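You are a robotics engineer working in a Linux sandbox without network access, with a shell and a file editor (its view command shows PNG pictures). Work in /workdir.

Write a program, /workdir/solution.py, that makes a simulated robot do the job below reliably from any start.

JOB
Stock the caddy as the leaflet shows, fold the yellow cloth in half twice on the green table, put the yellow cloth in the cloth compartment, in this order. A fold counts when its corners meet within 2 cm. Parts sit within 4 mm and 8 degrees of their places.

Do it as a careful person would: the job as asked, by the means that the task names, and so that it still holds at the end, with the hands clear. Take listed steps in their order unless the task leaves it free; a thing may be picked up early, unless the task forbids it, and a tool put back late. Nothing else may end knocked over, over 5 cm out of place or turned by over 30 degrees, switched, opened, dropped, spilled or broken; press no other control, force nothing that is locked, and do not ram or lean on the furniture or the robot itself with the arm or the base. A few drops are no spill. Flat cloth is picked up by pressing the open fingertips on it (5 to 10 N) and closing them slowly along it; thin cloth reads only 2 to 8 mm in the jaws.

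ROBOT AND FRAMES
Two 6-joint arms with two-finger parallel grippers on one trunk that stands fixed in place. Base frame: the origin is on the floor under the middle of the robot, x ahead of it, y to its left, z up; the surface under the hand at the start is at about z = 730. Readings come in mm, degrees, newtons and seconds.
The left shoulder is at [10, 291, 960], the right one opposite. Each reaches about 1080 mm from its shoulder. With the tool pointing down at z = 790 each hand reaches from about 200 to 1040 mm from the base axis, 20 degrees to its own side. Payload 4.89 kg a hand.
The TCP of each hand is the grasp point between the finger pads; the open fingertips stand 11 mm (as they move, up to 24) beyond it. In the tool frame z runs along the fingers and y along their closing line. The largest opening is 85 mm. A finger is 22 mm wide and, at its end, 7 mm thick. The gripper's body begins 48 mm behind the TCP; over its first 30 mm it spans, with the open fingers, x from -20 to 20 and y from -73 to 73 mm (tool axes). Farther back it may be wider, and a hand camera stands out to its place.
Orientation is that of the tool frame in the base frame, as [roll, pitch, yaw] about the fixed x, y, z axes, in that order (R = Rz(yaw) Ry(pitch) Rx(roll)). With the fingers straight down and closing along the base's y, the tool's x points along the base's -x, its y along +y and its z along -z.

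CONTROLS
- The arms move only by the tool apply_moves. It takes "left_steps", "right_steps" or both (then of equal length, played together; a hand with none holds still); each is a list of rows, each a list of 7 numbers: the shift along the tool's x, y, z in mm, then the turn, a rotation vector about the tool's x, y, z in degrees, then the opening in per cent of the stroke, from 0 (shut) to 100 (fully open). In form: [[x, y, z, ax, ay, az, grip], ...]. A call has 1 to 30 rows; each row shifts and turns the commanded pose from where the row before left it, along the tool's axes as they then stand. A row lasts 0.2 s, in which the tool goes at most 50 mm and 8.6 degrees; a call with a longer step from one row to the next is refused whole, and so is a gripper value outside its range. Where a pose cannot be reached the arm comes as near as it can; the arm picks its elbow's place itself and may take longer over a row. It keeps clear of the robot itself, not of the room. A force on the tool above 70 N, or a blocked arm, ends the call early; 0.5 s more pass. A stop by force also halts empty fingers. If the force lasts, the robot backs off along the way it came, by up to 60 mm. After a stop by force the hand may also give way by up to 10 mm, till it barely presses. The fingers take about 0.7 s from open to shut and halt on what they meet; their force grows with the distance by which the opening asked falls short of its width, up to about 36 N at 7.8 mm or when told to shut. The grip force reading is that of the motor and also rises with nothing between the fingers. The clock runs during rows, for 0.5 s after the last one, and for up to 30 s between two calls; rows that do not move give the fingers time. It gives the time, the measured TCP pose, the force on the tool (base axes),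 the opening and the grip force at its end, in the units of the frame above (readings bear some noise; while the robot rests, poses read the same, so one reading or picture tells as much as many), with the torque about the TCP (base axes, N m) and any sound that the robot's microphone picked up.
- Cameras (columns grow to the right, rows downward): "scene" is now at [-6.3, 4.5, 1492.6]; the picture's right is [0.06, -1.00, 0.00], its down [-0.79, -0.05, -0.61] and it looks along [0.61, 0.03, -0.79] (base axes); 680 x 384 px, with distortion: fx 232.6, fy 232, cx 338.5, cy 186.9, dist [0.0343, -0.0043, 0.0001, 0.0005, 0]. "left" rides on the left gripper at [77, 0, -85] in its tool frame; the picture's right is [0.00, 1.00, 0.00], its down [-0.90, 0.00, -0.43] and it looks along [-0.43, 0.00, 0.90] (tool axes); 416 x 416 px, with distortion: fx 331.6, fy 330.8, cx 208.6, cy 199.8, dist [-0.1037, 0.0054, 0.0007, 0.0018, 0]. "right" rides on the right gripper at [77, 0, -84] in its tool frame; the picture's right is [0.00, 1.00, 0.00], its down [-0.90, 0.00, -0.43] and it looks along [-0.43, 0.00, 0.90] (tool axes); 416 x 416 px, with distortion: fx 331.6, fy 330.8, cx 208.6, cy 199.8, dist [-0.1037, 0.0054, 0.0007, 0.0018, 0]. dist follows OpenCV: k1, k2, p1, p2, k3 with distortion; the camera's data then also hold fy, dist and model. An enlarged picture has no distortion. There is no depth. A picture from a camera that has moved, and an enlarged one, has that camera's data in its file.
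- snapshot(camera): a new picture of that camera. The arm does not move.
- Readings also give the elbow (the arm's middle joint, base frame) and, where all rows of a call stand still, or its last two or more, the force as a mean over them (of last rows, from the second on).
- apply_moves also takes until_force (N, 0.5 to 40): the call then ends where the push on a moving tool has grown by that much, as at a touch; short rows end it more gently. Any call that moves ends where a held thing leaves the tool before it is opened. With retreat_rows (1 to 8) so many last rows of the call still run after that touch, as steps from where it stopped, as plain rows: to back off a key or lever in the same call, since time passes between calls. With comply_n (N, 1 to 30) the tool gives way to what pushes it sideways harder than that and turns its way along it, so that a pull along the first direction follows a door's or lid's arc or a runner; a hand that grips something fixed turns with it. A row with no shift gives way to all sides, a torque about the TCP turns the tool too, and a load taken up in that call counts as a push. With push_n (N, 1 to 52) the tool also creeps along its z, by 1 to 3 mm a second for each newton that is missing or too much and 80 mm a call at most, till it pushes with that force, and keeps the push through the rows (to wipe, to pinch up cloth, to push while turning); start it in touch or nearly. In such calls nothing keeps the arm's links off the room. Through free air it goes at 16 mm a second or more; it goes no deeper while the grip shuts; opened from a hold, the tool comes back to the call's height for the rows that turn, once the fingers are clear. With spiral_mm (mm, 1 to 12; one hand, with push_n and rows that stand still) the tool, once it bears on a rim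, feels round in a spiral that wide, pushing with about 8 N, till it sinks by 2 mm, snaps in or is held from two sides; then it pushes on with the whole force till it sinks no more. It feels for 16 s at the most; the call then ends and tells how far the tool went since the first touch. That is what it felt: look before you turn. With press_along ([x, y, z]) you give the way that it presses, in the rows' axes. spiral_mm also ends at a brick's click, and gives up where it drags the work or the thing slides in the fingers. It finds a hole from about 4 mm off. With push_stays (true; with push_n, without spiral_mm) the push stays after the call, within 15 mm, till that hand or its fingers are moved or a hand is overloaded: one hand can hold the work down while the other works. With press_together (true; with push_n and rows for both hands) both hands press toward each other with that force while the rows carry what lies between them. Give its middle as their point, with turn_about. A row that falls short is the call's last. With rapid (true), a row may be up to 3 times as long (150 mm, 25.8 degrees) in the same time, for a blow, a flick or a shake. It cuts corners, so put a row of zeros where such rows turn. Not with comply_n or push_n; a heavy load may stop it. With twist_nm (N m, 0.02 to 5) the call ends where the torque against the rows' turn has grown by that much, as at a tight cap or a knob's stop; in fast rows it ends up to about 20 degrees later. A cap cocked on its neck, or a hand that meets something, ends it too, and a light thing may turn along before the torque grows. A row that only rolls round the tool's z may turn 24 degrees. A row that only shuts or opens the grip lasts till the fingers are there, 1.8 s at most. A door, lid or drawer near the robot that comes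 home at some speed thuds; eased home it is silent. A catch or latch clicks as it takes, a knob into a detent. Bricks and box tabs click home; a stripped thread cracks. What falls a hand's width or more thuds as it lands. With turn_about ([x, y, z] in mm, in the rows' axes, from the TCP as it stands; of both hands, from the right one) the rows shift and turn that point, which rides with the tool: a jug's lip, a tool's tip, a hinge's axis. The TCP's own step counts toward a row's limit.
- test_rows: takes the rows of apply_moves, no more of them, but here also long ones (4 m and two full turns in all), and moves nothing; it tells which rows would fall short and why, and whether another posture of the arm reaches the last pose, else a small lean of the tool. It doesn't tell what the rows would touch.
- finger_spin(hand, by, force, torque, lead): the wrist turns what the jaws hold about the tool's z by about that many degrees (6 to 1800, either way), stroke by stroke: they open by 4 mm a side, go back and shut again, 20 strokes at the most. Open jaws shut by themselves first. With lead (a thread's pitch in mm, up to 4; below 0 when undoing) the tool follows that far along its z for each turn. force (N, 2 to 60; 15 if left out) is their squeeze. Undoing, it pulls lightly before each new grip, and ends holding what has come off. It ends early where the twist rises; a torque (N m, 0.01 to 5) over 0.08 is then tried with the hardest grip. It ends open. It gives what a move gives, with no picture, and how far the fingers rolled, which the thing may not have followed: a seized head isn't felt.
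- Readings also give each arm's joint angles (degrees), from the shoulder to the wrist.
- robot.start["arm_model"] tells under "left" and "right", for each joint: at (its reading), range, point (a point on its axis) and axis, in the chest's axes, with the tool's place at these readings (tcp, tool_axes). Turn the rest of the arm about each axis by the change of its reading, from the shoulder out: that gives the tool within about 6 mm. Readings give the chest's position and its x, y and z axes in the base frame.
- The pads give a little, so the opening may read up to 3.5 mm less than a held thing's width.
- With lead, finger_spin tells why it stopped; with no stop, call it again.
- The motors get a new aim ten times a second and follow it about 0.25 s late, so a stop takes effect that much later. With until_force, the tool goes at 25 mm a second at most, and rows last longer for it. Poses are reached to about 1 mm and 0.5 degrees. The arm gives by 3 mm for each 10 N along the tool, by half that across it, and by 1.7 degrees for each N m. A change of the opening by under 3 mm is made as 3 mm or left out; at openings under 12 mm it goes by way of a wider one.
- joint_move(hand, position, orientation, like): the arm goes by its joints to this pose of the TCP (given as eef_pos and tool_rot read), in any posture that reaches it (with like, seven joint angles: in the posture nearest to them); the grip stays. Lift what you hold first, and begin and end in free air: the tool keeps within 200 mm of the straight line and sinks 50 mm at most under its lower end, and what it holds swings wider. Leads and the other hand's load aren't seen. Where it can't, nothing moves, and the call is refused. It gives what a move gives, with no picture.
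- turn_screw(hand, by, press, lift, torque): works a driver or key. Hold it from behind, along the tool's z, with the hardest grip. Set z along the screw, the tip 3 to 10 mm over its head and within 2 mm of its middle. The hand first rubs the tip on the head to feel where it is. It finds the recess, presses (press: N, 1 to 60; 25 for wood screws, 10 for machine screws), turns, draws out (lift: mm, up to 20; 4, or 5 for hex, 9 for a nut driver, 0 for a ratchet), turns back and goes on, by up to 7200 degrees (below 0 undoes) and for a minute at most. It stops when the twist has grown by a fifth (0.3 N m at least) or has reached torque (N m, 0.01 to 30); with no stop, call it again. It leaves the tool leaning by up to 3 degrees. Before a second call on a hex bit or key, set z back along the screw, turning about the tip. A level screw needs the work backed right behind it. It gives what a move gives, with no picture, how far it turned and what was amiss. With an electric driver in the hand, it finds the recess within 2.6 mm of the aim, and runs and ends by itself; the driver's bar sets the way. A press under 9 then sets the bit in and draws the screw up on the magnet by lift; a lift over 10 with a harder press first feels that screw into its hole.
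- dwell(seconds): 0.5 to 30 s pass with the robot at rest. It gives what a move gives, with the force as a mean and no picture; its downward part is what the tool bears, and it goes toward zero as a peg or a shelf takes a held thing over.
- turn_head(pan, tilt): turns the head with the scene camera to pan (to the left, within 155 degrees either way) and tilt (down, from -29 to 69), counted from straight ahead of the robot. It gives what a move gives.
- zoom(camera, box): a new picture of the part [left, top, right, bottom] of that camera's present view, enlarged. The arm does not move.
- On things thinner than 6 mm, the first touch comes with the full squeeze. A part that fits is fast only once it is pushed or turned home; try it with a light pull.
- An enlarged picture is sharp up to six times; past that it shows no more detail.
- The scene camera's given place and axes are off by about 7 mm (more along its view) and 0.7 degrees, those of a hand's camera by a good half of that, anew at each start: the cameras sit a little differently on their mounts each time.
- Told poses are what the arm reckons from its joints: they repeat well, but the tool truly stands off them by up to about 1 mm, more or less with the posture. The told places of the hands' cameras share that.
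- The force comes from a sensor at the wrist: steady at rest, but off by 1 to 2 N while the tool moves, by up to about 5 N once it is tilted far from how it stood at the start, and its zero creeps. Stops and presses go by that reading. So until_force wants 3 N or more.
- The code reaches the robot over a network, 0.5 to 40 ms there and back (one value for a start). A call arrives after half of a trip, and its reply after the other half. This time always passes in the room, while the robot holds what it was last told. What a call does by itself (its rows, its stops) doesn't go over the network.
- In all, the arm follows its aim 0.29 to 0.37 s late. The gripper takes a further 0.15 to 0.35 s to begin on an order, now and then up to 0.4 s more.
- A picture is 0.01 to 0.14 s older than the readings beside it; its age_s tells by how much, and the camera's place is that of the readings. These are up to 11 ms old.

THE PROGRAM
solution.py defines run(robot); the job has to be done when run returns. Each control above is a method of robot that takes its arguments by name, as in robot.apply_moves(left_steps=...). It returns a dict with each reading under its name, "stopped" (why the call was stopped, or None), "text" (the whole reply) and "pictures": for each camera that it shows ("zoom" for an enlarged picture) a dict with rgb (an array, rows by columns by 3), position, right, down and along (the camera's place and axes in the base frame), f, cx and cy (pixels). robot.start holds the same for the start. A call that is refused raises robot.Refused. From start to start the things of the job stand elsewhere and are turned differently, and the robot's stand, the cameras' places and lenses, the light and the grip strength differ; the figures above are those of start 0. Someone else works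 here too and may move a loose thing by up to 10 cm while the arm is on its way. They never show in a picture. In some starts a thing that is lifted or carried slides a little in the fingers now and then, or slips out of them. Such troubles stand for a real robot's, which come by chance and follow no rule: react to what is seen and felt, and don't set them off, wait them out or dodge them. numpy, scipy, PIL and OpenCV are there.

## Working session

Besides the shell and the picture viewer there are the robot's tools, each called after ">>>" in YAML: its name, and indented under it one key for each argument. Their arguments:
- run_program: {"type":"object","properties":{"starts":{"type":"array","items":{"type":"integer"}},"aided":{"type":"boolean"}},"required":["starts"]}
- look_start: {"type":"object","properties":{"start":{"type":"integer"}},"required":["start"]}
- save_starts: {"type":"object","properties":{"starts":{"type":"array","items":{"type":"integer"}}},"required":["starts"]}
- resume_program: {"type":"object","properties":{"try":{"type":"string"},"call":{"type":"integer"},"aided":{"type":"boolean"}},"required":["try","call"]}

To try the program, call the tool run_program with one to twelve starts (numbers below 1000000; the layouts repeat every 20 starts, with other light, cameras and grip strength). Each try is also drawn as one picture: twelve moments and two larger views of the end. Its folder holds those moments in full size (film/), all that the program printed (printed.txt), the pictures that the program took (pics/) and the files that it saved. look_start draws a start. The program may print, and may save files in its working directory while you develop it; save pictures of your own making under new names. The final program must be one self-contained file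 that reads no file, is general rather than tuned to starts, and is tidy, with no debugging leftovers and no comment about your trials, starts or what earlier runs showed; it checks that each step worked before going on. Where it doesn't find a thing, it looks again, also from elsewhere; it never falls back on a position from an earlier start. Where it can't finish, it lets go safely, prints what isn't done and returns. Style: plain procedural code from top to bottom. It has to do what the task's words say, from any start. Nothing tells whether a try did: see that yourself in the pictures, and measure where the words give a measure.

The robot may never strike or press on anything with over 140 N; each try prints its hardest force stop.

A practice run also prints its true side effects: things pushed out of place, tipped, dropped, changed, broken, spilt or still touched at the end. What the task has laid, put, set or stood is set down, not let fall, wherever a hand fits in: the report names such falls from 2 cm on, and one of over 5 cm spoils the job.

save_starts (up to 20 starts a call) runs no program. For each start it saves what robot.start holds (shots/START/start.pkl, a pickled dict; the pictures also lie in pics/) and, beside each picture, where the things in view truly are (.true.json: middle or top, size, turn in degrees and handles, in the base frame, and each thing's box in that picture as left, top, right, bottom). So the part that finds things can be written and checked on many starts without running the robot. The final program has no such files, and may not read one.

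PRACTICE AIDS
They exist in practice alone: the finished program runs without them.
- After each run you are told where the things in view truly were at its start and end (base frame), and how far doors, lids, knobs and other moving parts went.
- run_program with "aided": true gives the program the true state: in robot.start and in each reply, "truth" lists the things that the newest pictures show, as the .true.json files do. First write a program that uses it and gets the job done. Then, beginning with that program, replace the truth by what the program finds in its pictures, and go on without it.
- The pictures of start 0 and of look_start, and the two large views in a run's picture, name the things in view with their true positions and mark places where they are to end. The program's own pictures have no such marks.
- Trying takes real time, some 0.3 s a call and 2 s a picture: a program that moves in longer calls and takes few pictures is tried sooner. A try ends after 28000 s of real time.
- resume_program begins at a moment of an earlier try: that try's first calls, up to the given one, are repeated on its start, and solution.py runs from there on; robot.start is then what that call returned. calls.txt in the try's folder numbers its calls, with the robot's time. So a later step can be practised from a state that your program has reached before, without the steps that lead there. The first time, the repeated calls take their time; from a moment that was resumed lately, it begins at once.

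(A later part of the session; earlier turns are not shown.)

>>> run_program:
  starts: [0,1,2,4,5,6,7,8,13,17]
  aided: true

```text
start 0: the program ran to its end; ended at 198 s after 118 calls; force stops 0; side effects: none; picture: runs/022_start0/film.png
truly, at the start (base frame, mm): contact spray can middle [747.0, -401.0, 778.0], turned 171.0 degrees; screen cleaner middle [442.0, -277.0, 775.0], turned 162.0 degrees; dusting brush middle [653.0, -380.0, 768.0], turned -91.0 degrees; solder dispenser middle [745.0, -260.0, 761.0], turned 87.0 degrees; heat paste middle [655.0, -486.0, 749.0], turned -60.0 degrees; orange tape roll middle [615.0, -293.0, 739.0], turned 176.0 degrees; fuse pack middle [599.0, -402.0, 745.0], turned 14.0 degrees; yellow cloth middle [707.0, 153.0, 746.0], its own corners [[601.0, 190.0, 735.0], [647.0, 145.0, 733.0], [738.0, 56.0, 731.0], [735.0, 212.0, 755.0]], 32% lying open; green table top [748.0, 28.0, 730.0], turned -90.0 degrees; cloth compartment top [669.0, -140.0, 736.0], turned -90.0 degrees; grey caddy middle [603.0, -140.0, 744.0], turned -90.0 degrees; folded blue t-shirt middle [638.0, -752.0, 759.0], turned -89.0 degrees
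truly, at the end (base frame, mm): contact spray can middle [549.0, -79.0, 784.0], turned 171.0 degrees; screen cleaner middle [549.0, -140.0, 781.0], turned 162.0 degrees; dusting brush middle [549.0, -200.0, 774.0], turned -91.0 degrees; solder dispenser middle [503.0, -212.0, 767.0], turned 177.0 degrees; heat paste middle [569.0, -282.0, 744.0], turned -111.0 degrees; orange tape roll middle [486.0, -85.0, 745.0], turned -138.0 degrees; fuse pack middle [487.0, -143.0, 751.0], turned 90.0 degrees; yellow cloth middle [707.0, 153.0, 746.0], its own corners [[601.0, 190.0, 735.0], [647.0, 145.0, 733.0], [738.0, 56.0, 731.0], [735.0, 212.0, 755.0]], 32% lying open; green table top [748.0, 28.0, 730.0], turned -90.0 degrees; cloth compartment top [669.0, -140.0, 736.0], turned -90.0 degrees; red drive module middle [458.0, 670.0, 741.0], turned -90.0 degrees; green drive module middle [503.0, 670.0, 741.0], turned -90.0 degrees; blue drive module middle [548.0, 670.0, 741.0], turned -90.0 degrees; folded blue t-shirt middle [638.0, -752.0, 759.0], turned -89.0 degrees; folded blue t-shirt middle [634.0, -762.0, 739.0], turned -91.0 degrees; neck board middle [493.0, 760.0, 742.0], turned -110.0 degrees

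start 1: the program ran to its end; ended at 175 s after 112 calls; force stops 0; side effects: none; picture: runs/022_start1/film.png
truly, at the start (base frame, mm): contact spray can middle [537.0, -349.0, 778.0], turned 21.0 degrees; screen cleaner middle [703.0, -366.0, 775.0], turned -22.0 degrees; dusting brush middle [649.0, -239.0, 768.0], turned 165.0 degrees; solder dispenser middle [774.0, -432.0, 761.0], turned 26.0 degrees; heat paste middle [706.0, -239.0, 749.0], turned 78.0 degrees; orange tape roll middle [632.0, -403.0, 739.0], turned -75.0 degrees; fuse pack middle [786.0, -234.0, 745.0], turned -59.0 degrees; yellow cloth middle [697.0, 168.0, 752.0], its own corners [[603.0, 175.0, 740.0], [665.0, 158.0, 730.0], [784.0, 118.0, 731.0], [667.0, 207.0, 732.0]], 20% lying open; green table top [798.0, 77.0, 730.0], turned -90.0 degrees; cloth compartment top [719.0, -90.0, 736.0], turned -90.0 degrees; grey caddy middle [653.0, -90.0, 744.0], turned -90.0 degrees
truly, at the end (base frame, mm): contact spray can middle [599.0, -29.0, 784.0], turned 21.0 degrees; screen cleaner middle [599.0, -90.0, 781.0], turned -22.0 degrees; dusting brush middle [599.0, -150.0, 774.0], turned 167.0 degrees; solder dispenser middle [552.0, -160.0, 767.0], turned 30.0 degrees; heat paste middle [522.0, -134.0, 755.0], turned 78.0 degrees; orange tape roll middle [535.0, -34.0, 745.0], turned -75.0 degrees; fuse pack middle [535.0, -93.0, 751.0], turned -90.0 degrees; yellow cloth middle [697.0, 168.0, 752.0], its own corners [[603.0, 175.0, 740.0], [665.0, 158.0, 730.0], [784.0, 118.0, 731.0], [667.0, 207.0, 732.0]], 20% lying open; green table top [798.0, 77.0, 730.0], turned -90.0 degrees; cloth compartment top [719.0, -90.0, 736.0], turned -90.0 degrees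; red drive module middle [508.0, 720.0, 741.0], turned -90.0 degrees; folded blue t-shirt middle [688.0, -702.0, 759.0], turned -89.0 degrees; green drive module middle [553.0, 720.0, 741.0], turned -90.0 degrees; folded blue t-shirt middle [684.0, -712.0, 739.0], turned -91.0 degrees; blue drive module middle [598.0, 720.0, 741.0], turned -90.0 degrees

start 2: the program ran to its end; ended at 231 s after 139 calls; force stops 0; side effects: none; picture: runs/022_start2/film.png
truly, at the start (base frame, mm): contact spray can middle [638.0, -415.0, 778.0], turned 61.0 degrees; screen cleaner middle [759.0, -301.0, 775.0], turned -152.0 degrees; dusting brush middle [483.0, -220.0, 768.0], turned 94.0 degrees; solder dispenser middle [503.0, -321.0, 761.0], turned 51.0 degrees; heat paste middle [651.0, -254.0, 749.0], turned -109.0 degrees; orange tape roll middle [572.0, -276.0, 739.0], turned -106.0 degrees; fuse pack middle [518.0, -370.0, 745.0], turned 99.0 degrees; yellow cloth middle [614.0, 165.0, 753.0], its own corners [[528.0, 190.0, 737.0], [576.0, 127.0, 731.0], [685.0, 92.0, 731.0], [590.0, 226.0, 731.0]], 20% lying open; green table top [748.0, 77.0, 730.0], turned -90.0 degrees; cloth compartment top [669.0, -90.0, 736.0], turned -90.0 degrees; grey caddy middle [603.0, -90.0, 744.0], turned -90.0 degrees
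truly, at the end (base frame, mm): contact spray can middle [549.0, -30.0, 784.0], turned 54.0 degrees; screen cleaner middle [549.0, -90.0, 781.0], turned -152.0 degrees; dusting brush middle [549.0, -150.0, 774.0], turned 169.0 degrees; solder dispenser middle [502.0, -161.0, 767.0], turned 54.0 degrees; heat paste middle [472.0, -135.0, 755.0], turned -109.0 degrees; orange tape roll middle [485.0, -35.0, 745.0], turned -105.0 degrees; fuse pack middle [485.0, -93.0, 751.0], turned 90.0 degrees; yellow cloth middle [614.0, 165.0, 753.0], its own corners [[528.0, 190.0, 737.0], [576.0, 127.0, 731.0], [685.0, 92.0, 731.0], [590.0, 226.0, 731.0]], 20% lying open; green table top [748.0, 77.0, 730.0], turned -90.0 degrees; cloth compartment top [669.0, -90.0, 736.0], turned -90.0 degrees; folded blue t-shirt middle [638.0, -702.0, 759.0], turned -89.0 degrees; folded blue t-shirt middle [634.0, -712.0, 739.0], turned -91.0 degrees; red drive module middle [458.0, 720.0, 741.0], turned -90.0 degrees; green drive module middle [503.0, 720.0, 741.0], turned -90.0 degrees; blue drive module middle [548.0, 720.0, 741.0], turned -90.0 degrees

start 4: the program ran to its end; ended at 170 s after 112 calls; force stops 0; side effects: none; picture: runs/022_start4/film.png
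truly, at the start (base frame, mm): contact spray can middle [622.0, -284.0, 778.0], turned 38.0 degrees; screen cleaner middle [518.0, -470.0, 775.0], turned 66.0 degrees; dusting brush middle [764.0, -387.0, 768.0], turned 63.0 degrees; solder dispenser middle [619.0, -477.0, 761.0], turned -106.0 degrees; heat paste middle [634.0, -412.0, 749.0], turned -118.0 degrees; orange tape roll middle [701.0, -469.0, 739.0], turned 102.0 degrees; fuse pack middle [860.0, -151.0, 745.0], turned -73.0 degrees; yellow cloth middle [724.0, 212.0, 750.0], its own corners [[631.0, 226.0, 732.0], [696.0, 205.0, 731.0], [835.0, 177.0, 731.0], [705.0, 236.0, 737.0]], 22% lying open; green table top [798.0, 28.0, 730.0], turned -90.0 degrees; cloth compartment top [719.0, -140.0, 736.0], turned -90.0 degrees; grey caddy middle [653.0, -140.0, 744.0], turned -90.0 degrees
truly, at the end (base frame, mm): contact spray can middle [599.0, -79.0, 784.0], turned 37.0 degrees; screen cleaner middle [598.0, -139.0, 781.0], turned 66.0 degrees; dusting brush middle [599.0, -199.0, 774.0], turned 63.0 degrees; solder dispenser middle [552.0, -210.0, 767.0], turned -104.0 degrees; heat paste middle [521.0, -184.0, 755.0], turned -146.0 degrees; orange tape roll middle [536.0, -84.0, 745.0], turned 104.0 degrees; fuse pack middle [537.0, -142.0, 751.0], turned -90.0 degrees; yellow cloth middle [724.0, 212.0, 750.0], its own corners [[631.0, 226.0, 732.0], [696.0, 205.0, 731.0], [835.0, 177.0, 731.0], [705.0, 236.0, 737.0]], 22% lying open; green table top [798.0, 28.0, 730.0], turned -90.0 degrees; cloth compartment top [719.0, -140.0, 736.0], turned -90.0 degrees; red drive module middle [508.0, 670.0, 741.0], turned -90.0 degrees; green drive module middle [553.0, 670.0, 741.0], turned -90.0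 degrees; blue drive module middle [598.0, 670.0, 741.0], turned -90.0 degrees; folded blue t-shirt middle [688.0, -752.0, 759.0], turned -89.0 degrees; folded blue t-shirt middle [684.0, -762.0, 739.0], turned -91.0 degrees; neck board middle [543.0, 760.0, 742.0], turned -110.0 degrees

start 5: the program ran to its end; ended at 202 s after 122 calls; force stops 0; side effects: none; picture: runs/022_start5/film.png
truly, at the start (base frame, mm): contact spray can middle [603.0, -238.0, 778.0], turned -55.0 degrees; screen cleaner middle [935.0, -224.0, 775.0], turned 111.0 degrees; dusting brush middle [939.0, -348.0, 768.0], turned -150.0 degrees; solder dispenser middle [886.0, -276.0, 761.0], turned -124.0 degrees; heat paste middle [729.0, -316.0, 749.0], turned -25.0 degrees; orange tape roll middle [640.0, -322.0, 739.0], turned 114.0 degrees; fuse pack middle [712.0, -202.0, 745.0], turned -67.0 degrees; yellow cloth middle [738.0, 242.0, 749.0], its own corners [[654.0, 287.0, 731.0], [688.0, 223.0, 730.0], [808.0, 166.0, 731.0], [713.0, 296.0, 733.0]], 22% lying open; green table top [848.0, 127.0, 730.0], turned -90.0 degrees; cloth compartment top [769.0, -40.0, 736.0], turned -90.0 degrees; grey caddy middle [703.0, -40.0, 744.0], turned -90.0 degrees
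truly, at the end (base frame, mm): contact spray can middle [650.0, 20.0, 784.0], turned -55.0 degrees; screen cleaner middle [648.0, -40.0, 781.0], turned 111.0 degrees; dusting brush middle [650.0, -100.0, 774.0], turned -150.0 degrees; solder dispenser middle [602.0, -111.0, 767.0], turned -124.0 degrees; heat paste middle [571.0, -85.0, 755.0], turned -26.0 degrees; orange tape roll middle [586.0, 15.0, 745.0], turned 107.0 degrees; fuse pack middle [585.0, -43.0, 751.0], turned -90.0 degrees; yellow cloth middle [738.0, 242.0, 749.0], its own corners [[654.0, 287.0, 731.0], [688.0, 223.0, 730.0], [808.0, 166.0, 731.0], [713.0, 296.0, 733.0]], 22% lying open; green table top [848.0, 127.0, 730.0], turned -90.0 degrees; cloth compartment top [769.0, -40.0, 736.0], turned -90.0 degrees; folded blue t-shirt middle [738.0, -652.0, 759.0], turned -89.0 degrees; red drive module middle [558.0, 770.0, 741.0], turned -90.0 degrees; folded blue t-shirt middle [734.0, -662.0, 739.0], turned -91.0 degrees

start 6: the program ran to its end; ended at 178 s after 115 calls; force stops 0; side effects: none; picture: runs/022_start6/film.png
truly, at the start (base frame, mm): contact spray can middle [602.0, -442.0, 778.0], turned -20.0 degrees; screen cleaner middle [524.0, -222.0, 775.0], turned -118.0 degrees; dusting brush middle [591.0, -220.0, 768.0], turned -63.0 degrees; solder dispenser middle [532.0, -313.0, 761.0], turned -17.0 degrees; heat paste middle [618.0, -330.0, 749.0], turned -134.0 degrees; orange tape roll middle [777.0, -283.0, 739.0], turned 138.0 degrees; fuse pack middle [461.0, -322.0, 745.0], turned -6.0 degrees; yellow cloth middle [654.0, 283.0, 749.0], its own corners [[555.0, 275.0, 735.0], [609.0, 260.0, 731.0], [727.0, 216.0, 731.0], [654.0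, 322.0, 750.0]], 27% lying open; green table top [748.0, 77.0, 730.0], turned -90.0 degrees; cloth compartment top [669.0, -90.0, 736.0], turned -90.0 degrees; grey caddy middle [603.0, -90.0, 744.0], turned -90.0 degrees; leaflet middle [956.0, -208.0, 863.0], turned -82.0 degrees
truly, at the end (base frame, mm): contact spray can middle [549.0, -28.0, 784.0], turned -21.0 degrees; screen cleaner middle [549.0, -88.0, 781.0], turned -133.0 degrees; dusting brush middle [548.0, -148.0, 774.0], turned -64.0 degrees; solder dispenser middle [502.0, -158.0, 767.0], turned -14.0 degrees; heat paste middle [471.0, -133.0, 755.0], turned -133.0 degrees; orange tape roll middle [486.0, -33.0, 745.0], turned 135.0 degrees; fuse pack middle [486.0, -91.0, 751.0], turned -90.0 degrees; yellow cloth middle [654.0, 283.0, 749.0], its own corners [[555.0, 275.0, 735.0], [609.0, 260.0, 731.0], [727.0, 216.0, 731.0], [654.0, 322.0, 750.0]], 27% lying open; green table top [748.0, 77.0, 730.0], turned -90.0 degrees; cloth compartment top [668.0, -89.0, 736.0], turned -90.0 degrees; folded blue t-shirt middle [638.0, -702.0, 759.0], turned -89.0 degrees; folded blue t-shirt middle [634.0, -712.0, 739.0], turned -91.0 degrees; red drive module middle [458.0, 720.0, 741.0], turned -90.0 degrees; green drive module middle [503.0, 720.0, 741.0], turned -90.0 degrees; blue drive module middle [548.0, 720.0, 741.0], turned -90.0 degrees

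start 7: the program ran to its end; ended at 169 s after 112 calls; force stops 0; side effects: none; picture: runs/022_start7/film.png
truly, at the start (base frame, mm): contact spray can middle [567.0, -401.0, 778.0], turned -62.0 degrees; screen cleaner middle [529.0, -324.0, 775.0], turned 109.0 degrees; dusting brush middle [681.0, -279.0, 768.0], turned 154.0 degrees; solder dispenser middle [510.0, -444.0, 761.0], turned 134.0 degrees; heat paste middle [743.0, -307.0, 749.0], turned 160.0 degrees; orange tape roll middle [792.0, -434.0, 739.0], turned -178.0 degrees; fuse pack middle [460.0, -281.0, 745.0], turned -52.0 degrees; yellow cloth middle [634.0, 149.0, 748.0], its own corners [[541.0, 184.0, 736.0], [581.0, 135.0, 731.0], [693.0, 65.0, 731.0], [655.0, 209.0, 741.0]], 24% lying open; green table top [748.0, 27.0, 730.0], turned -90.0 degrees; cloth compartment top [669.0, -140.0, 736.0], turned -90.0 degrees; grey caddy middle [603.0, -140.0, 744.0], turned -90.0 degrees
truly, at the end (base frame, mm): contact spray can middle [549.0, -79.0, 784.0], turned -62.0 degrees; screen cleaner middle [548.0, -139.0, 781.0], turned 109.0 degrees; dusting brush middle [548.0, -198.0, 774.0], turned 153.0 degrees; solder dispenser middle [502.0, -209.0, 767.0], turned 134.0 degrees; heat paste middle [471.0, -184.0, 755.0], turned 160.0 degrees; orange tape roll middle [486.0, -82.0, 745.0], turned -179.0 degrees; fuse pack middle [486.0, -142.0, 751.0], turned -90.0 degrees; yellow cloth middle [634.0, 149.0, 748.0], its own corners [[541.0, 184.0, 736.0], [581.0, 135.0, 731.0], [693.0, 65.0, 731.0], [655.0, 209.0, 741.0]], 24% lying open; green table top [748.0, 27.0, 730.0], turned -90.0 degrees; cloth compartment top [669.0, -139.0, 736.0], turned -90.0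 degrees; red drive module middle [458.0, 670.0, 741.0], turned -90.0 degrees; green drive module middle [503.0, 670.0, 741.0], turned -90.0 degrees; blue drive module middle [548.0, 670.0, 741.0], turned -90.0 degrees; folded blue t-shirt middle [638.0, -752.0, 759.0], turned -89.0 degrees; folded blue t-shirt middle [634.0, -762.0, 739.0], turned -91.0 degrees; neck board middle [493.0, 760.0, 742.0], turned -110.0 degrees

start 8: the program ran to its end; ended at 183 s after 115 calls; force stops 0; side effects: none; picture: runs/022_start8/film.png
truly, at the start (base frame, mm): contact spray can middle [561.0, -504.0, 778.0], turned 82.0 degrees; screen cleaner middle [396.0, -411.0, 775.0], turned 97.0 degrees; dusting brush middle [550.0, -325.0, 768.0], turned -125.0 degrees; solder dispenser middle [424.0, -336.0, 761.0], turned 63.0 degrees; heat paste middle [495.0, -490.0, 749.0], turned -35.0 degrees; orange tape roll middle [657.0, -502.0, 739.0], turned -35.0 degrees; fuse pack middle [560.0, -431.0, 745.0], turned 2.0 degrees; yellow cloth middle [640.0, 64.0, 748.0], its own corners [[557.0, 124.0, 743.0], [580.0, 51.0, 730.0], [679.0, -16.0, 731.0], [782.0, 79.0, 731.0]], 31% lying open; green table top [698.0, -22.0, 730.0], turned -90.0 degrees; cloth compartment top [619.0, -190.0, 736.0], turned -90.0 degrees; grey caddy middle [553.0, -190.0, 744.0], turned -90.0 degrees; leaflet middle [898.0, -245.0, 863.0], turned -97.0 degrees; folded blue t-shirt middle [588.0, -802.0, 759.0], turned -89.0 degrees
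truly, at the end (base frame, mm): contact spray can middle [497.0, -128.0, 784.0], turned 82.0 degrees; screen cleaner middle [497.0, -189.0, 781.0], turned 97.0 degrees; dusting brush middle [498.0, -248.0, 774.0], turned -65.0 degrees; solder dispenser middle [451.0, -259.0, 767.0], turned 62.0 degrees; heat paste middle [421.0, -233.0, 755.0], turned -34.0 degrees; orange tape roll middle [435.0, -133.0, 745.0], turned -36.0 degrees; fuse pack middle [435.0, -191.0, 751.0], turned 90.0 degrees; yellow cloth middle [640.0, 64.0, 748.0], its own corners [[557.0, 124.0, 743.0], [580.0, 51.0, 730.0], [679.0, -16.0, 731.0], [782.0, 79.0, 731.0]], 31% lying open; green table top [698.0, -22.0, 730.0], turned -90.0 degrees; cloth compartment top [618.0, -189.0, 736.0], turned -90.0 degrees; red drive module middle [408.0, 620.0, 741.0], turned -90.0 degrees; green drive module middle [453.0, 620.0, 741.0], turned -90.0 degrees; blue drive module middle [498.0, 620.0, 741.0], turned -90.0 degrees; folded blue t-shirt middle [588.0, -802.0, 759.0], turned -89.0 degrees; neck board middle [443.0, 710.0, 742.0], turned -110.0 degrees; folded blue t-shirt middle [584.0, -812.0, 739.0], turned -91.0 degrees

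start 13: the program ran to its end; ended at 179 s after 112 calls; force stops 0; side effects: none; picture: runs/022_start13/film.png
truly, at the start (base frame, mm): contact spray can middle [788.0, -204.0, 778.0], turned -46.0 degrees; screen cleaner middle [734.0, -298.0, 775.0], turned 81.0 degrees; dusting brush middle [797.0, -120.0, 768.0], turned -13.0 degrees; solder dispenser middle [937.0, -167.0, 761.0], turned -3.0 degrees; heat paste middle [873.0, -221.0, 749.0], turned -175.0 degrees; orange tape roll middle [875.0, -129.0, 739.0], turned 7.0 degrees; fuse pack middle [593.0, -260.0, 745.0], turned -180.0 degrees; yellow cloth middle [821.0, 394.0, 751.0], its own corners [[732.0, 382.0, 735.0], [785.0, 374.0, 730.0], [914.0, 369.0, 731.0], [783.0, 452.0, 731.0]], 20% lying open; green table top [898.0, 177.0, 730.0], turned -90.0 degrees; cloth compartment top [819.0, 10.0, 736.0], turned -90.0 degrees; grey caddy middle [753.0, 10.0, 744.0], turned -90.0 degrees; folded blue t-shirt middle [788.0, -602.0, 759.0], turned -89.0 degrees; folded blue t-shirt middle [784.0, -612.0, 739.0], turned -91.0 degrees
truly, at the end (base frame, mm): contact spray can middle [699.0, 70.0, 784.0], turned -52.0 degrees; screen cleaner middle [699.0, 11.0, 781.0], turned 80.0 degrees; dusting brush middle [698.0, -49.0, 774.0], turned 62.0 degrees; solder dispenser middle [652.0, -60.0, 767.0], turned -3.0 degrees; heat paste middle [622.0, -35.0, 755.0], turned -174.0 degrees; orange tape roll middle [636.0, 66.0, 745.0], turned 81.0 degrees; fuse pack middle [636.0, 8.0, 751.0], turned 90.0 degrees; yellow cloth middle [821.0, 394.0, 751.0], its own corners [[732.0, 382.0, 735.0], [785.0, 374.0, 730.0], [914.0, 369.0, 731.0], [783.0, 452.0, 731.0]], 20%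 lying open; green table top [898.0, 177.0, 730.0], turned -90.0 degrees; cloth compartment top [819.0, 10.0, 736.0], turned -90.0 degrees

start 17: the program ran to its end; ended at 201 s after 121 calls; force stops 0; side effects: none; picture: runs/022_start17/film.png
truly, at the start (base frame, mm): contact spray can middle [803.0, -142.0, 778.0], turned 37.0 degrees; screen cleaner middle [788.0, -304.0, 775.0], turned 10.0 degrees; dusting brush middle [809.0, -204.0, 768.0], turned 106.0 degrees; solder dispenser middle [971.0, -89.0, 761.0], turned -59.0 degrees; heat paste middle [929.0, -225.0, 749.0], turned -16.0 degrees; orange tape roll middle [712.0, -179.0, 739.0], turned -96.0 degrees; fuse pack middle [627.0, -226.0, 745.0], turned 150.0 degrees; yellow cloth middle [784.0, 297.0, 750.0], its own corners [[689.0, 281.0, 739.0], [750.0, 279.0, 731.0], [889.0, 261.0, 731.0], [728.0, 325.0, 731.0]], 21% lying open; green table top [898.0, 177.0, 730.0], turned -90.0 degrees; cloth compartment top [819.0, 10.0, 736.0], turned -90.0 degrees; grey caddy middle [753.0, 10.0, 744.0], turned -90.0 degrees
truly, at the end (base frame, mm): contact spray can middle [699.0, 70.0, 784.0], turned 37.0 degrees; screen cleaner middle [698.0, 10.0, 781.0], turned 11.0 degrees; dusting brush middle [700.0, -50.0, 774.0], turned 166.0 degrees; solder dispenser middle [652.0, -61.0, 767.0], turned -59.0 degrees; heat paste middle [621.0, -35.0, 755.0], turned -16.0 degrees; orange tape roll middle [635.0, 65.0, 745.0], turned -97.0 degrees; fuse pack middle [636.0, 7.0, 751.0], turned 90.0 degrees; yellow cloth middle [784.0, 297.0, 750.0], its own corners [[689.0, 281.0, 739.0], [750.0, 279.0, 731.0], [889.0, 261.0, 731.0], [728.0, 325.0, 731.0]], 21% lying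 open; green table top [898.0, 177.0, 730.0], turned -90.0 degrees; cloth compartment top [819.0, 10.0, 736.0], turned -90.0 degrees
```

```bash
cd /workdir; for d in runs/022*/; do echo == $d; grep -E "fit_held|TEXT the|seated.*False|caddy \[|STOP" $d/log.txt | grep -v "force on the tool changed" | cut -c1-150 | awk '/fit_held/{printf "%s %s %s %s %s %s | ", $2,$(NF-9),$(NF-7),$(NF-6),$(NF-5),$(NF-2)$(NF-1)$NF; next}{print ""; print}'; echo; done
```

```text
== runs/022_start0/
dusting (0.77 [0.00 0.77 0.42] [0.520.26-0.67]) | screen (0.88 [0.00 0.75 0.01] [1.190.55-1.06]) | contact (0.86 [0.00 0.71 0.24] [0.951.02-0.23]) | fuse (0.84 [0.00 0.94 -3.6] [-0.491.382.9]) | tape (0.96 [0.00 0.71 -0.10] [0.030.67-0.49]) | 
#91 150.6 appl insert:801 (r [483.2 -201.7 887.1] F [0.50 -0.60 -0.20] w 17.9 gf 0) STOP 11 (right hand): the held thing left the tool; the commanded 
solder (0.93 [0.00 0.81 -0.65] [0.010.85-0.05]) | 
== runs/022_start1/
dusting (0.81 [0.00 -0.22 2.4] [0.67-0.10-1.16]) | screen (0.93 [0.00 -0.45 0.52] [-0.33-0.25-1.17]) | contact (0.84 [0.00 -0.42 0.02] [0.630.28-0.42]) | fuse (1.00 [0.00 -0.30 2.0] [-0.06-0.36-1.38]) | tape (0.92 [0.00 -0.27 0.09] [-0.430.06-0.09]) | heat (0.73 [0.00 -0.47 -0.17] [-0.17-0.23-0.73]) | solder (0.90 [0.00 -0.25 -0.45] [-0.000.16-0.65]) | 
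== runs/022_start13/
dusting (0.76 [0.00 -0.41 1.20] [0.98-0.19-2.3]) | screen (0.90 [0.00 -0.10 -0.74] [-0.050.220.48]) | contact (0.88 [0.00 -0.48 -0.00] [-0.150.040.11]) | fuse (0.96 [0.00 -0.28 0.27] [-0.490.26-1.06]) | tape (1.00 [0.00 -0.29 0.06] [1.00-0.19-0.26]) | heat (0.77 [0.00 -0.21 -0.15] [-0.36-0.61-0.65]) | solder (0.91 [-0.11 -0.10 -0.76] [-0.23-0.160.16]) | 
== runs/022_start17/
dusting (0.79 [0.00 -0.11 0.21] [0.890.01-0.76]) | screen (0.90 [0.00 0.01 0.11] [0.770.73-0.36]) | contact (0.85 [0.00 -0.11 0.04] [0.880.56-0.64]) | 
#65 114.8 appl insert:801 (r [627.1 -202.4 884.1] F [0.00 -0.60 0.30] w 11.6 gf 0) STOP 4 (right hand): the held thing left the tool; the commanded po
fuse (0.86 [0.00 -0.14 -1.17] [0.550.521.17]) | tape (1.00 [0.00 0.08 0.28] [1.130.04-0.08]) | heat (0.67 [0.00 -0.07 0.83] [1.380.80-1.9]) | solder (0.92 [-0.16 -0.09 -0.57] [1.50.950.19]) | 
== runs/022_start2/
dusting (0.76 [0.00 -0.03 1.5] [0.330.14-2.2]) | screen (0.89 [0.00 -0.15 0.44] [-0.41-0.20-1.49]) | 
#52 94.2 appl insert:801 (r [618.8 -336.3 913.8] F [-0.70 -0.20 0.10] w 25.5 gf 0) STOP 5 (right hand): the held thing left the tool; the commanded po
contact (0.82 [0.00 -0.39 -0.13] [-0.29-0.83-0.07]) | fuse (0.98 [-0.18 -0.45 1.25] [-0.43-0.75-1.46]) | tape (0.96 [0.00 -0.26 0.13] [0.14-0.53-0.82]) | heat (0.69 [0.00 -0.31 -0.08] [-0.39-0.81-0.42]) | solder (0.87 [0.00 -0.08 0.33] [0.36-0.34-0.33]) | 
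== runs/022_start4/
dusting (0.76 [0.00 0.89 0.18] [0.271.34-1.02]) | screen (0.94 [0.00 0.53 -0.11] [0.451.03-1.14]) | contact (0.84 [0.00 0.94 -0.24] [-0.300.860.04]) | fuse (0.96 [0.00 0.71 0.81] [0.691.15-1.31]) | tape (0.96 [0.00 0.60 0.03] [0.470.94-0.83]) | heat (0.76 [0.00 0.27 6.8] [0.540.52-1.21]) | solder (0.93 [0.00 0.85 -0.69] [0.090.91-0.41]) | 
== runs/022_start5/
dusting (0.82 [0.00 -0.04 0.12] [0.400.53-0.27]) | screen (0.85 [0.11 0.02 0.80] [0.260.60-0.95]) | contact (0.86 [0.00 0.33 -0.02] [-0.150.70-0.49]) | fuse (0.94 [0.00 0.39 0.74] [-0.061.04-1.44]) | tape (0.96 [0.00 -0.03 0.55] [0.091.17-0.85]) | heat (0.81 [0.00 0.20 0.61] [0.350.49-1.01]) | solder (0.91 [0.00 0.07 0.18] [0.741.02-0.08]) | 
== runs/022_start6/
dusting (0.77 [0.00 -0.28 -0.03] [0.63-0.68-1.42]) | screen (0.93 [0.00 -0.80 -0.10] [0.78-0.27-0.45]) | contact (0.92 [0.00 -0.83 -0.01] [1.46-1.14-0.09]) | fuse (0.88 [0.00 0.04 -2.2] [-0.06-0.321.49]) | tape (0.94 [0.00 -0.65 0.49] [0.84-0.25-1.19]) | 
#85 139.1 appl insert:814 (r [488.0 -33.0 766.9] F [-0.10 -0.70 0.70] w 50.8 gf 39) STOP 6 (right hand): it sank and bears again, or is held from two 

     TEXT the right tool went since the first touch: [0.1, 1.1, 0.1]
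heat (0.76 [0.00 -0.65 30.7] [1.07-0.17-31.7]) | solder (0.87 [0.00 -0.81 0.83] [1.05-1.11-0.63]) | 
== runs/022_start7/
dusting (0.80 [0.00 -0.55 0.20] [-0.13-0.83-0.85]) | screen (0.90 [0.00 -0.75 0.62] [0.63-0.98-0.66]) | contact (0.82 [0.00 -0.50 0.16] [0.09-0.10-1.16]) | fuse (0.90 [0.00 -0.43 -1.5] [-1.12-0.920.93]) | tape (0.98 [0.00 -0.56 -0.21] [-0.93-0.760.11]) | heat (0.74 [0.00 -0.85 0.57] [-0.73-0.79-0.97]) | solder (0.88 [0.00 -0.37 -0.14] [-0.26-0.83-0.76]) | 
== runs/022_start8/
dusting (0.77 [0.00 -0.34 -1.27] [1.31-0.720.02]) | screen (0.90 [0.00 0.13 0.30] [1.49-0.14-0.95]) | contact (0.86 [0.00 -0.24 0.18] [1.43-0.61-0.98]) | fuse (0.82 [0.00 -0.08 -0.82] [-0.18-0.520.32]) | tape (0.98 [0.00 -0.03 0.27] [1.50.07-0.56]) | 
#85 143.7 appl insert:814 (r [436.8 -133.3 766.8] F [0.00 -0.10 0.60] w 51.5 gf 39) STOP 6 (right hand): it sank and bears again, or is held from two 

     TEXT the right tool went since the first touch: [0.1, 0.9, 0.0]
heat (0.75 [0.00 -0.83 1.7] [0.43-0.67-0.56]) | solder (0.87 [0.00 0.03 -0.13] [0.98-0.32-0.18]) | 
```

```bash
cd /workdir; sed -n '/^#89 /,/^#104 /p' runs/022_start0/log.txt | cut -c1-170; echo; sed -n '/^#64 /,/^#70 /p' runs/022_start17/log.txt | cut -c1-170; echo;  sed -n '/^#51 /,/^#72 /p' runs/022_start2/log.txt | cut -c1-170; grep -n "TRUTH" runs/022_start{5,2}/log.txt | grep -v "was \[\(5[0-9]\|6[0-9]\).\.0 \(-\?[0-9]\{1,2\}\|-1[0-6].\)\.0" | cut -c1-150
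```

```text
#89 146.2 appl pick:754 (r [656.0 -485.2 772.7] F [1.00 -0.10 0.40] w 43.9 gf 0)
#90 147.8 appl pick:755 (r [656.0 -485.3 772.7] F [1.10 -0.30 0.70] w 28.1 gf 31)
#91 150.6 appl insert:801 (r [483.2 -201.7 887.1] F [0.50 -0.60 -0.20] w 17.9 gf 0) STOP 11 (right hand): the held thing left the tool; the commanded pose
     TEXT heard: thud
     TRUTH heat paste [567.0 -287.0 744.0] tilt 89 yaw -111.0 was [655.0 -485.0 749.0]
#92 152.1 appl stock:839 (r [483.3 -201.6 887.1] F [0.60 -0.30 0.00] w 60.3 gf 0)
     TRUTH heat paste [569.0 -282.0 744.0] tilt 89 yaw -111.0 was [567.0 -287.0 744.0]
#93 155.3 appl park:265 (r [399.8 -640.4 1050.1] F [1.00 0.60 -0.60] w 60.3 gf 0)
#94 None zoom head_picture:286
    plan_grasp heat paste -> (-30 0)
#95 159.5 appl pick:745 (r [565.8 -280.2 880.1] F [-0.10 -0.40 -0.20] w 44.5 gf 0)
#96 None snap snapshot:274
    fit_resting heat paste -> (0.43 err [-4.5 2.9 4.5])
    parts_from_hand -> ()
#97 161.1 appl stock:839 (r [566.3 -280.2 879.9] F [0.60 -0.30 0.20] w 60.3 gf 0)
#98 164.0 appl park:265 (r [399.8 -640.7 1049.8] F [1.00 0.10 -0.10] w 60.3 gf 0)
#99 None zoom head_picture:286
    plan_grasp heat paste -> (-60 0)
#100 168.2 appl pick:745 (r [563.4 -277.4 880.1] F [0.10 -0.10 0.80] w 44.5 gf 0)
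#101 None snap snapshot:274
    fit_resting heat paste -> (0.63 err [-8.2 7.7 4.5])
    parts_from_hand -> ()
#102 169.7 appl stock:839 (r [563.5 -277.6 880.2] F [0.00 0.00 0.80] w 60.3 gf 0)
#103 172.8 appl park:265 (r [399.5 -640.4 1049.7] F [0.60 0.30 -0.30] w 60.3 gf 0)
#104 None zoom head_picture:286

#64 113.3 appl pick:755 (r [626.3 -225.2 769.3] F [0.10 0.10 0.70] w 22.0 gf 29)
#65 114.8 appl insert:801 (r [627.1 -202.4 884.1] F [0.00 -0.60 0.30] w 11.6 gf 0) STOP 4 (right hand): the held thing left the tool; the commanded pose 
     TRUTH fuse pack [621.0 -222.0 745.0] tilt 0 yaw 150.0 was [626.0 -225.0 745.0]
#66 116.5 appl stock:839 (r [627.1 -202.4 884.1] F [0.00 -0.90 0.20] w 60.0 gf 0)
#67 119.8 appl park:265 (r [399.5 -639.7 1049.5] F [0.00 -0.20 0.00] w 60.0 gf 0)
#68 None zoom head_picture:286
    plan_grasp fuse pack -> (60.0 0)
#69 126.0 appl pick:745 (r [621.5 -223.0 879.7] F [0.20 -0.50 0.50] w 38.0 gf 0)
#70 None snap snapshot:274

#51 92.5 appl pick:755 (r [637.6 -415.3 798.9] F [-0.30 0.00 0.60] w 34.7 gf 27)
#52 94.2 appl insert:801 (r [618.8 -336.3 913.8] F [-0.70 -0.20 0.10] w 25.5 gf 0) STOP 5 (right hand): the held thing left the tool; the commanded pose 
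     TRUTH contact spray can [638.0 -410.0 778.0] tilt 0 yaw 54.0 was [638.0 -415.0 778.0]
#53 95.7 appl stock:839 (r [618.9 -336.7 913.7] F [-0.90 -0.10 0.10] w 60.5 gf 0)
#54 98.4 appl park:265 (r [400.2 -640.0 1049.8] F [-0.40 0.30 -0.50] w 60.5 gf 0)
#55 None zoom head_picture:286
    plan_grasp contact spray can -> (0 0)
#56 104.2 appl pick:745 (r [645.7 -412.2 879.3] F [-0.60 -0.30 0.10] w 51.7 gf 0)
#57 None snap snapshot:274
    fit_resting contact spray can -> (0.95 err [0.30 -0.60 -0.50])
    fit_resting tape roll -> (0.50 err [-0.32 -1.07 0.20])
    parts_from_hand -> (contact spray can)
    plan_grasp contact spray can -> (0 0)
#58 105.7 appl pick:753 (r [638.8 -410.5 859.4] F [-0.30 -0.10 0.20] w 51.7 gf 0)
#59 108.8 appl pick:754 (r [638.7 -410.6 798.6] F [-0.50 0.00 0.30] w 51.7 gf 0)
#60 111.0 appl pick:755 (r [638.7 -410.6 798.7] F [-0.70 -0.30 0.10] w 34.3 gf 33)
#61 114.7 appl insert:801 (r [549.2 -30.4 855.0] F [-0.30 0.30 -0.50] w 34.3 gf 33)
     TRUTH contact spray can [549.0 -30.0 834.0] tilt 0 yaw 54.0 was [638.0 -411.0 778.0]
#62 None snap snapshot:274
    fit_caddy -> ([602.9 -90.9 -0.11] 120)
    fit_held contact spray can -> (0.82 d [0.00 -0.39 -0.13] 0 err [-0.29 -0.83 -0.07])
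#63 115.9 appl insert:809 (r [549.5 -30.5 830.3] F [-0.60 -0.20 -0.20] w 34.3 gf 33)
     TRUTH contact spray can [549.0 -30.0 810.0] tilt 0 yaw 54.0 was [549.0 -30.0 834.0]
#64 117.0 appl insert:810 (r [549.5 -30.5 830.4] F [-0.80 -0.20 0.00] w 34.3 gf 33)
#65 119.3 appl insert:811 (r [549.8 -30.4 804.5] F [-0.30 0.10 0.20] w 34.3 gf 34) STOP 8 (right hand): the force on the tool changed by as much as was a
     TRUTH contact spray can [549.0 -30.0 784.0] tilt 0 yaw 54.0 was [549.0 -30.0 810.0]
#66 120.8 appl insert:815 (r [549.8 -30.4 804.5] F [-0.80 -0.10 -0.20] w 44.5 gf 0)
#67 122.1 appl insert:816 (r [549.3 -30.4 880.0] F [-0.40 0.20 -0.10] w 44.5 gf 0)
#68 None snap snapshot:274
    fit_caddy -> ([602.7 -90.7 0.02] 163)
    fit_resting contact spray can -> (0.78 err [-0.16 -0.62 -0.50])
    seated contact spray can -> True
    plan_grasp fuse pack -> (20.0 24)
#69 125.3 appl pick:745 (r [470.6 -388.3 879.4] F [0.20 1.30 0.10] w 38.4 gf 0)
#70 None snap snapshot:274
    fit_resting fuse pack -> (1.00 err [0.08 -0.33 -0.50])
    fit_resting tape roll -> (0.90 err [-0.08 -0.19 0.20])
    fit_resting solder dispenser -> (0.94 err [-0.45 0.09 -0.50])
    parts_from_hand -> (fuse pack tape roll solder dispenser)
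    plan_grasp fuse pack -> (9.4 -8)
#71 127.8 appl pick:753 (r [523.0 -368.9 794.3] F [-0.60 -0.10 0.80] w 38.4 gf 0)
#72 129.8 appl pick:754 (r [520.0 -369.4 769.5] F [-0.60 -0.20 0.50] w 38.4 gf 0) STOP 1 (right hand): the force on the tool changed by as much as was a
runs/022_start5/log.txt:39:     TRUTH dusting brush [648.0 -100.0 824.0] tilt 0 yaw -150.0 was [939.0 -348.0 768.0]
runs/022_start5/log.txt:66:     TRUTH screen cleaner [649.0 -41.0 830.0] tilt 0 yaw 111.0 was [935.0 -224.0 775.0]
runs/022_start5/log.txt:93:     TRUTH contact spray can [649.0 20.0 834.0] tilt 0 yaw -55.0 was [603.0 -238.0 778.0]
runs/022_start5/log.txt:117:     TRUTH fuse pack [750.0 -239.0 745.0] tilt 0 yaw -69.0 was [712.0 -202.0 745.0]
runs/022_start5/log.txt:119:     TRUTH fuse pack [767.0 -256.0 745.0] tilt 0 yaw -70.0 was [750.0 -239.0 745.0]
runs/022_start5/log.txt:137:     TRUTH fuse pack [586.0 -43.0 790.0] tilt 0 yaw -90.0 was [767.0 -256.0 745.0]
runs/022_start5/log.txt:163:     TRUTH tape roll [586.0 14.0 790.0] tilt 0 yaw 108.0 was [640.0 -322.0 740.0]
runs/022_start5/log.txt:189:     TRUTH heat paste [571.0 -83.0 797.0] tilt 0 yaw -25.0 was [729.0 -316.0 749.0]
runs/022_start5/log.txt:214:     TRUTH solder dispenser [602.0 -111.0 812.0] tilt 0 yaw -124.0 was [886.0 -275.0 761.0]
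runs/022_start2/log.txt:39:     TRUTH dusting brush [548.0 -151.0 823.0] tilt 0 yaw 169.0 was [483.0 -221.0 768.0]
runs/022_start2/log.txt:64:     TRUTH screen cleaner [549.0 -91.0 831.0] tilt 0 yaw -152.0 was [759.0 -301.0 775.0]
runs/022_start2/log.txt:90:     TRUTH contact spray can [638.0 -410.0 778.0] tilt 0 yaw 54.0 was [638.0 -415.0 778.0]
runs/022_start2/log.txt:105:     TRUTH contact spray can [549.0 -30.0 834.0] tilt 0 yaw 54.0 was [638.0 -411.0 778.0]
runs/022_start2/log.txt:161:     TRUTH solder dispenser [503.0 -325.0 762.0] tilt 8 yaw 50.0 was [502.0 -321.0 761.0]
runs/022_start2/log.txt:163:     TRUTH solder dispenser [502.0 -321.0 761.0] tilt 0 yaw 51.0 was [503.0 -325.0 762.0]
runs/022_start2/log.txt:164:     TRUTH fuse pack [484.0 -93.0 790.0] tilt 0 yaw 90.0 was [518.0 -370.0 745.0]
runs/022_start2/log.txt:169:     TRUTH fuse pack [483.0 -93.0 766.0] tilt 0 yaw 90.0 was [484.0 -93.0 790.0]
runs/022_start2/log.txt:171:     TRUTH fuse pack [485.0 -93.0 766.0] tilt 0 yaw 90.0 was [483.0 -93.0 766.0]
runs/022_start2/log.txt:173:     TRUTH fuse pack [485.0 -93.0 751.0] tilt 0 yaw 90.0 was [485.0 -93.0 766.0]
runs/022_start2/log.txt:192:     TRUTH tape roll [484.0 -36.0 791.0] tilt 0 yaw -105.0 was [572.0 -277.0 740.0]
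runs/022_start2/log.txt:197:     TRUTH tape roll [485.0 -35.0 767.0] tilt 0 yaw -105.0 was [484.0 -36.0 791.0]
runs/022_start2/log.txt:200:     TRUTH tape roll [486.0 -35.0 750.0] tilt 0 yaw -105.0 was [485.0 -35.0 766.0]
runs/022_start2/log.txt:202:     TRUTH tape roll [485.0 -35.0 745.0] tilt 0 yaw -105.0 was [486.0 -35.0 750.0]
runs/022_start2/log.txt:218:     TRUTH heat paste [472.0 -135.0 797.0] tilt 0 yaw -109.0 was [651.0 -255.0 749.0]
runs/022_start2/log.txt:223:     TRUTH heat paste [472.0 -135.0 773.0] tilt 0 yaw -109.0 was [472.0 -135.0 797.0]
runs/022_start2/log.txt:226:     TRUTH heat paste [472.0 -135.0 755.0] tilt 0 yaw -109.0 was [472.0 -135.0 773.0]
runs/022_start2/log.txt:243:     TRUTH solder dispenser [502.0 -161.0 812.0] tilt 0 yaw 54.0 was [502.0 -321.0 761.0]
```

```bash
cd /workdir; sed -n '/^#72 /,/^#90 /p' runs/022_start2/log.txt | cut -c1-170; echo; sed -n '112,137p' runs/022_start5/log.txt | cut -c1-170; sed -n '/^#81 /,/^#100 /p' runs/022_start6/log.txt | cut -c1-170; grep -h fit_resting runs/022*/log.txt | awk '{a=$(NF-4); gsub(/\(/,"",a); x=$(NF-2); gsub(/\[/,"",x); y=$(NF-1); e=sqrt(x*x+y*y); b=int(a*10); if(e<3) g[b]++; else if (e<12) m[b]++; else f[b]++} END{for(i=0;i<=10;i++) print i/10,g[i]+0,m[i]+0,f[i]+0}'; grep -h fit_mount runs/022*/log.txt | awk '{print $(NF-1),$NF}' | tr '\n' ' '
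```

```text
#72 129.8 appl pick:754 (r [520.0 -369.4 769.5] F [-0.60 -0.20 0.50] w 38.4 gf 0) STOP 1 (right hand): the force on the tool changed by as much as was a
#73 130.7 appl pick:757 (r [520.0 -369.4 769.6] F [-0.50 0.00 0.40] w 38.4 gf 0)
#74 132.0 appl pick:758 (r [534.4 -367.6 879.9] F [-0.90 0.10 -0.80] w 38.4 gf 0)
#75 133.5 appl stock:839 (r [534.5 -367.6 879.9] F [-0.90 0.10 -0.70] w 60.5 gf 0)
#76 136.1 appl park:265 (r [400.0 -640.2 1049.8] F [-0.40 0.20 -0.30] w 60.5 gf 0)
#77 None zoom head_picture:286
    plan_grasp fuse pack -> (20.0 24)
#78 141.2 appl pick:745 (r [469.9 -389.7 880.0] F [-0.30 0.00 0.40] w 38.4 gf 0)
#79 None snap snapshot:274
    fit_resting fuse pack -> (0.98 err [0.01 -0.35 -0.50])
    fit_resting tape roll -> (0.90 err [-0.09 -0.16 0.20])
    fit_resting solder dispenser -> (0.97 err [0.56 0.06 -0.50])
    parts_from_hand -> (fuse pack tape roll solder dispenser)
    plan_grasp fuse pack -> (9.2 -8)
#80 143.8 appl pick:753 (r [522.5 -369.4 794.9] F [-0.80 0.30 0.00] w 38.4 gf 0)
#81 145.9 appl pick:754 (r [519.7 -369.9 769.5] F [-0.10 0.00 0.40] w 38.4 gf 0) STOP 1 (right hand): the force on the tool changed by as much as was a
#82 146.8 appl pick:757 (r [519.7 -369.8 769.6] F [0.00 0.20 0.10] w 38.4 gf 0)
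#83 148.1 appl pick:758 (r [534.3 -367.6 879.9] F [-0.70 0.20 -0.30] w 38.4 gf 0)
#84 149.5 appl stock:839 (r [534.3 -367.5 880.0] F [-0.70 0.10 -0.50] w 60.5 gf 0)
#85 152.0 appl park:265 (r [399.5 -639.4 1051.3] F [-0.30 0.00 -0.40] w 60.5 gf 0)
#86 None zoom head_picture:286
    plan_grasp fuse pack -> (20.0 24)
#87 157.1 appl pick:745 (r [469.9 -389.0 880.6] F [-0.30 0.00 0.40] w 38.4 gf 0)
#88 None snap snapshot:274
    fit_resting fuse pack -> (0.98 err [-0.06 -0.44 -0.50])
    fit_resting tape roll -> (0.92 err [-0.18 -0.32 0.20])
    fit_resting solder dispenser -> (0.95 err [0.51 0.01 -0.50])
    parts_from_hand -> (fuse pack tape roll solder dispenser)
    plan_grasp fuse pack -> (9.3 -8)
#89 159.7 appl pick:753 (r [522.3 -369.6 794.9] F [-0.50 0.00 0.20] w 38.4 gf 0)
#90 161.4 appl pick:754 (r [518.9 -370.1 770.0] F [0.00 -0.10 2.7] w 38.4 gf 0)

    fit_resting tape roll -> (0.46 err [1.34 0.70 0.20])
    fit_resting heat paste -> (0.95 err [0.67 1.32 -0.50])
    parts_from_hand -> (fuse pack heat paste)
    plan_grasp fuse pack -> (22.1 0)
#62 109.7 appl pick:753 (r [711.6 -201.5 795.2] F [0.10 -0.20 -0.30] w 38.4 gf 0)
     TRUTH fuse pack [750.0 -239.0 745.0] tilt 0 yaw -69.0 was [712.0 -202.0 745.0]
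#63 111.4 appl pick:754 (r [711.8 -201.8 769.3] F [0.20 -0.10 -0.10] w 38.4 gf 0)
     TRUTH fuse pack [767.0 -256.0 745.0] tilt 0 yaw -70.0 was [750.0 -239.0 745.0]
#64 112.9 appl pick:755 (r [711.8 -201.9 769.3] F [0.20 0.00 -0.10] w 12.4 gf 0)
#65 114.4 appl pick:757 (r [711.8 -201.8 769.3] F [0.20 -0.20 -0.10] w 38.4 gf 0)
#66 115.7 appl pick:758 (r [711.7 -201.4 880.2] F [-0.10 -0.20 -0.40] w 38.4 gf 0)
#67 117.0 appl stock:839 (r [711.7 -201.4 880.4] F [-0.10 -0.20 -0.50] w 60.4 gf 0)
#68 120.5 appl park:265 (r [397.8 -639.2 1049.9] F [0.40 -0.40 -0.70] w 60.4 gf 0)
#69 None zoom head_picture:286
    plan_grasp fuse pack -> (20.0 0)
#70 127.9 appl pick:745 (r [766.8 -257.0 878.6] F [0.00 -0.30 -0.40] w 38.4 gf 0)
#71 None snap snapshot:274
    fit_resting fuse pack -> (1.00 err [0.92 0.85 -0.50])
    fit_resting heat paste -> (0.99 err [0.85 1.04 -0.50])
    parts_from_hand -> (fuse pack heat paste)
    plan_grasp fuse pack -> (19.5 0)
#72 129.5 appl pick:753 (r [767.0 -255.7 794.6] F [0.20 -0.10 -0.10] w 38.4 gf 0)
#73 131.2 appl pick:754 (r [766.8 -255.4 768.4] F [-0.30 -0.10 -0.40] w 38.4 gf 0)
#74 132.7 appl pick:755 (r [766.8 -255.4 768.3] F [-0.20 -0.10 -0.20] w 22.0 gf 24)
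#75 136.0 appl insert:801 (r [584.8 -42.4 813.1] F [-0.10 -0.20 -0.30] w 22.0 gf 24)
     TRUTH fuse pack [586.0 -43.0 790.0] tilt 0 yaw -90.0 was [767.0 -256.0 745.0]
#81 129.1 appl insert:809 (r [486.6 -34.3 778.4] F [0.00 -0.60 0.10] w 50.8 gf 40)
     TRUTH tape roll [485.0 -34.0 764.0] tilt 0 yaw 137.0 was [485.0 -36.0 788.0]
#82 130.1 appl insert:810 (r [487.7 -34.0 778.5] F [-0.20 -0.60 0.10] w 50.8 gf 39)
#83 131.6 appl insert:811 (r [487.7 -34.1 767.2] F [0.10 -0.50 0.70] w 50.8 gf 40) STOP 5 (right hand): the force on the tool changed by as much as was a
     TRUTH tape roll [486.0 -34.0 752.0] tilt 0 yaw 137.0 was [486.0 -34.0 764.0]
#84 133.4 appl insert:814 (r [487.8 -34.2 766.9] F [-2.7 -2.6 10.2] w 50.8 gf 40)
#85 139.1 appl insert:814 (r [488.0 -33.0 766.9] F [-0.10 -0.70 0.70] w 50.8 gf 39) STOP 6 (right hand): it sank and bears again, or is held from two side
     TEXT the right tool went since the first touch: [0.1, 1.1, 0.1]
     TRUTH screen cleaner [549.0 -88.0 781.0] tilt 0 yaw -133.0 was [550.0 -90.0 781.0]
     TRUTH fuse pack [486.0 -91.0 751.0] tilt 0 yaw -90.0 was [487.0 -93.0 751.0]
#86 140.3 appl insert:815 (r [487.9 -33.0 766.8] F [0.00 -0.50 0.20] w 56.8 gf 0)
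     TRUTH tape roll [486.0 -33.0 745.0] tilt 0 yaw 135.0 was [486.0 -33.0 752.0]
#87 141.7 appl insert:816 (r [488.2 -33.0 880.1] F [0.40 0.10 -1.10] w 56.8 gf 0)
#88 None snap snapshot:274
    fit_caddy -> ([602.8 -88.7 -0.37] 162)
    fit_resting tape roll -> (1.00 err [1.03 -0.19 0.20])
    seated tape roll -> True
    plan_grasp heat paste -> (0 0)
#89 144.4 appl pick:745 (r [618.9 -330.7 879.4] F [0.00 -0.40 -0.10] w 44.8 gf 0)
#90 None snap snapshot:274
    fit_resting heat paste -> (0.95 err [0.47 -0.22 -0.50])
    parts_from_hand -> (heat paste)
    plan_grasp heat paste -> (0 0)
#91 145.8 appl pick:753 (r [618.5 -329.9 802.5] F [-0.50 -0.30 -0.10] w 44.8 gf 0)
#92 147.6 appl pick:754 (r [618.5 -330.2 770.5] F [-0.20 -0.40 0.30] w 44.8 gf 0)
#93 148.8 appl pick:755 (r [618.4 -330.1 770.7] F [-0.30 -0.20 0.60] w 28.0 gf 36)
#94 151.8 appl insert:801 (r [472.0 -132.7 818.2] F [-0.30 -0.40 0.00] w 28.0 gf 36)
     TRUTH heat paste [471.0 -133.0 797.0] tilt 0 yaw -134.0 was [618.0 -330.0 749.0]
#95 None snap snapshot:274
    fit_caddy -> ([602.5 -88.6 -0.14] 76)
    fit_held heat paste -> (0.76 d [0.00 -0.65 30.7] 0 err [1.07 -0.17 -31.7])
#96 152.9 appl insert:809 (r [471.9 -132.4 825.1] F [0.00 0.00 -1.20] w 28.0 gf 36)
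     TRUTH heat paste [471.0 -133.0 803.0] tilt 0 yaw -134.0 was [471.0 -133.0 797.0]
#97 153.9 appl insert:810 (r [471.8 -132.5 825.0] F [0.00 -0.10 -1.00] w 28.0 gf 35)
#98 155.7 appl insert:811 (r [471.5 -132.6 801.5] F [0.30 -0.30 0.00] w 28.0 gf 36)
     TRUTH heat paste [471.0 -133.0 780.0] tilt 0 yaw -134.0 was [471.0 -133.0 803.0]
#99 157.1 appl insert:815 (r [471.5 -132.6 801.5] F [0.60 -0.20 0.50] w 36.8 gf 0)
     TRUTH heat paste [471.0 -133.0 755.0] tilt 0 yaw -133.0 was [471.0 -133.0 780.0]
#100 158.3 appl insert:816 (r [471.3 -132.6 879.9] F [0.00 -0.40 -0.30] w 36.8 gf 0)
0 0 0 0
0.1 0 1 3
0.2 0 0 1
0.3 1 1 3
0.4 3 1 0
0.5 6 0 1
0.6 6 1 1
0.7 30 0 0
0.8 35 1 0
0.9 121 0 0
1 27 0 0
-0.25] 587) -0.01] 586) -0.10] 569) 0.05] 610) -0.05] 590) -0.02] 575) 0.01] 551) 0.02] 600) 0.01] 578) -0.00] 582) -0.07] 547) 0.17] 568) -0.11] 568) 0.01] 613) -0.05] 576) 0.07] 598) 0.00] 581) -0.07] 598) -0.16] 562) -0.15] 600) 
```

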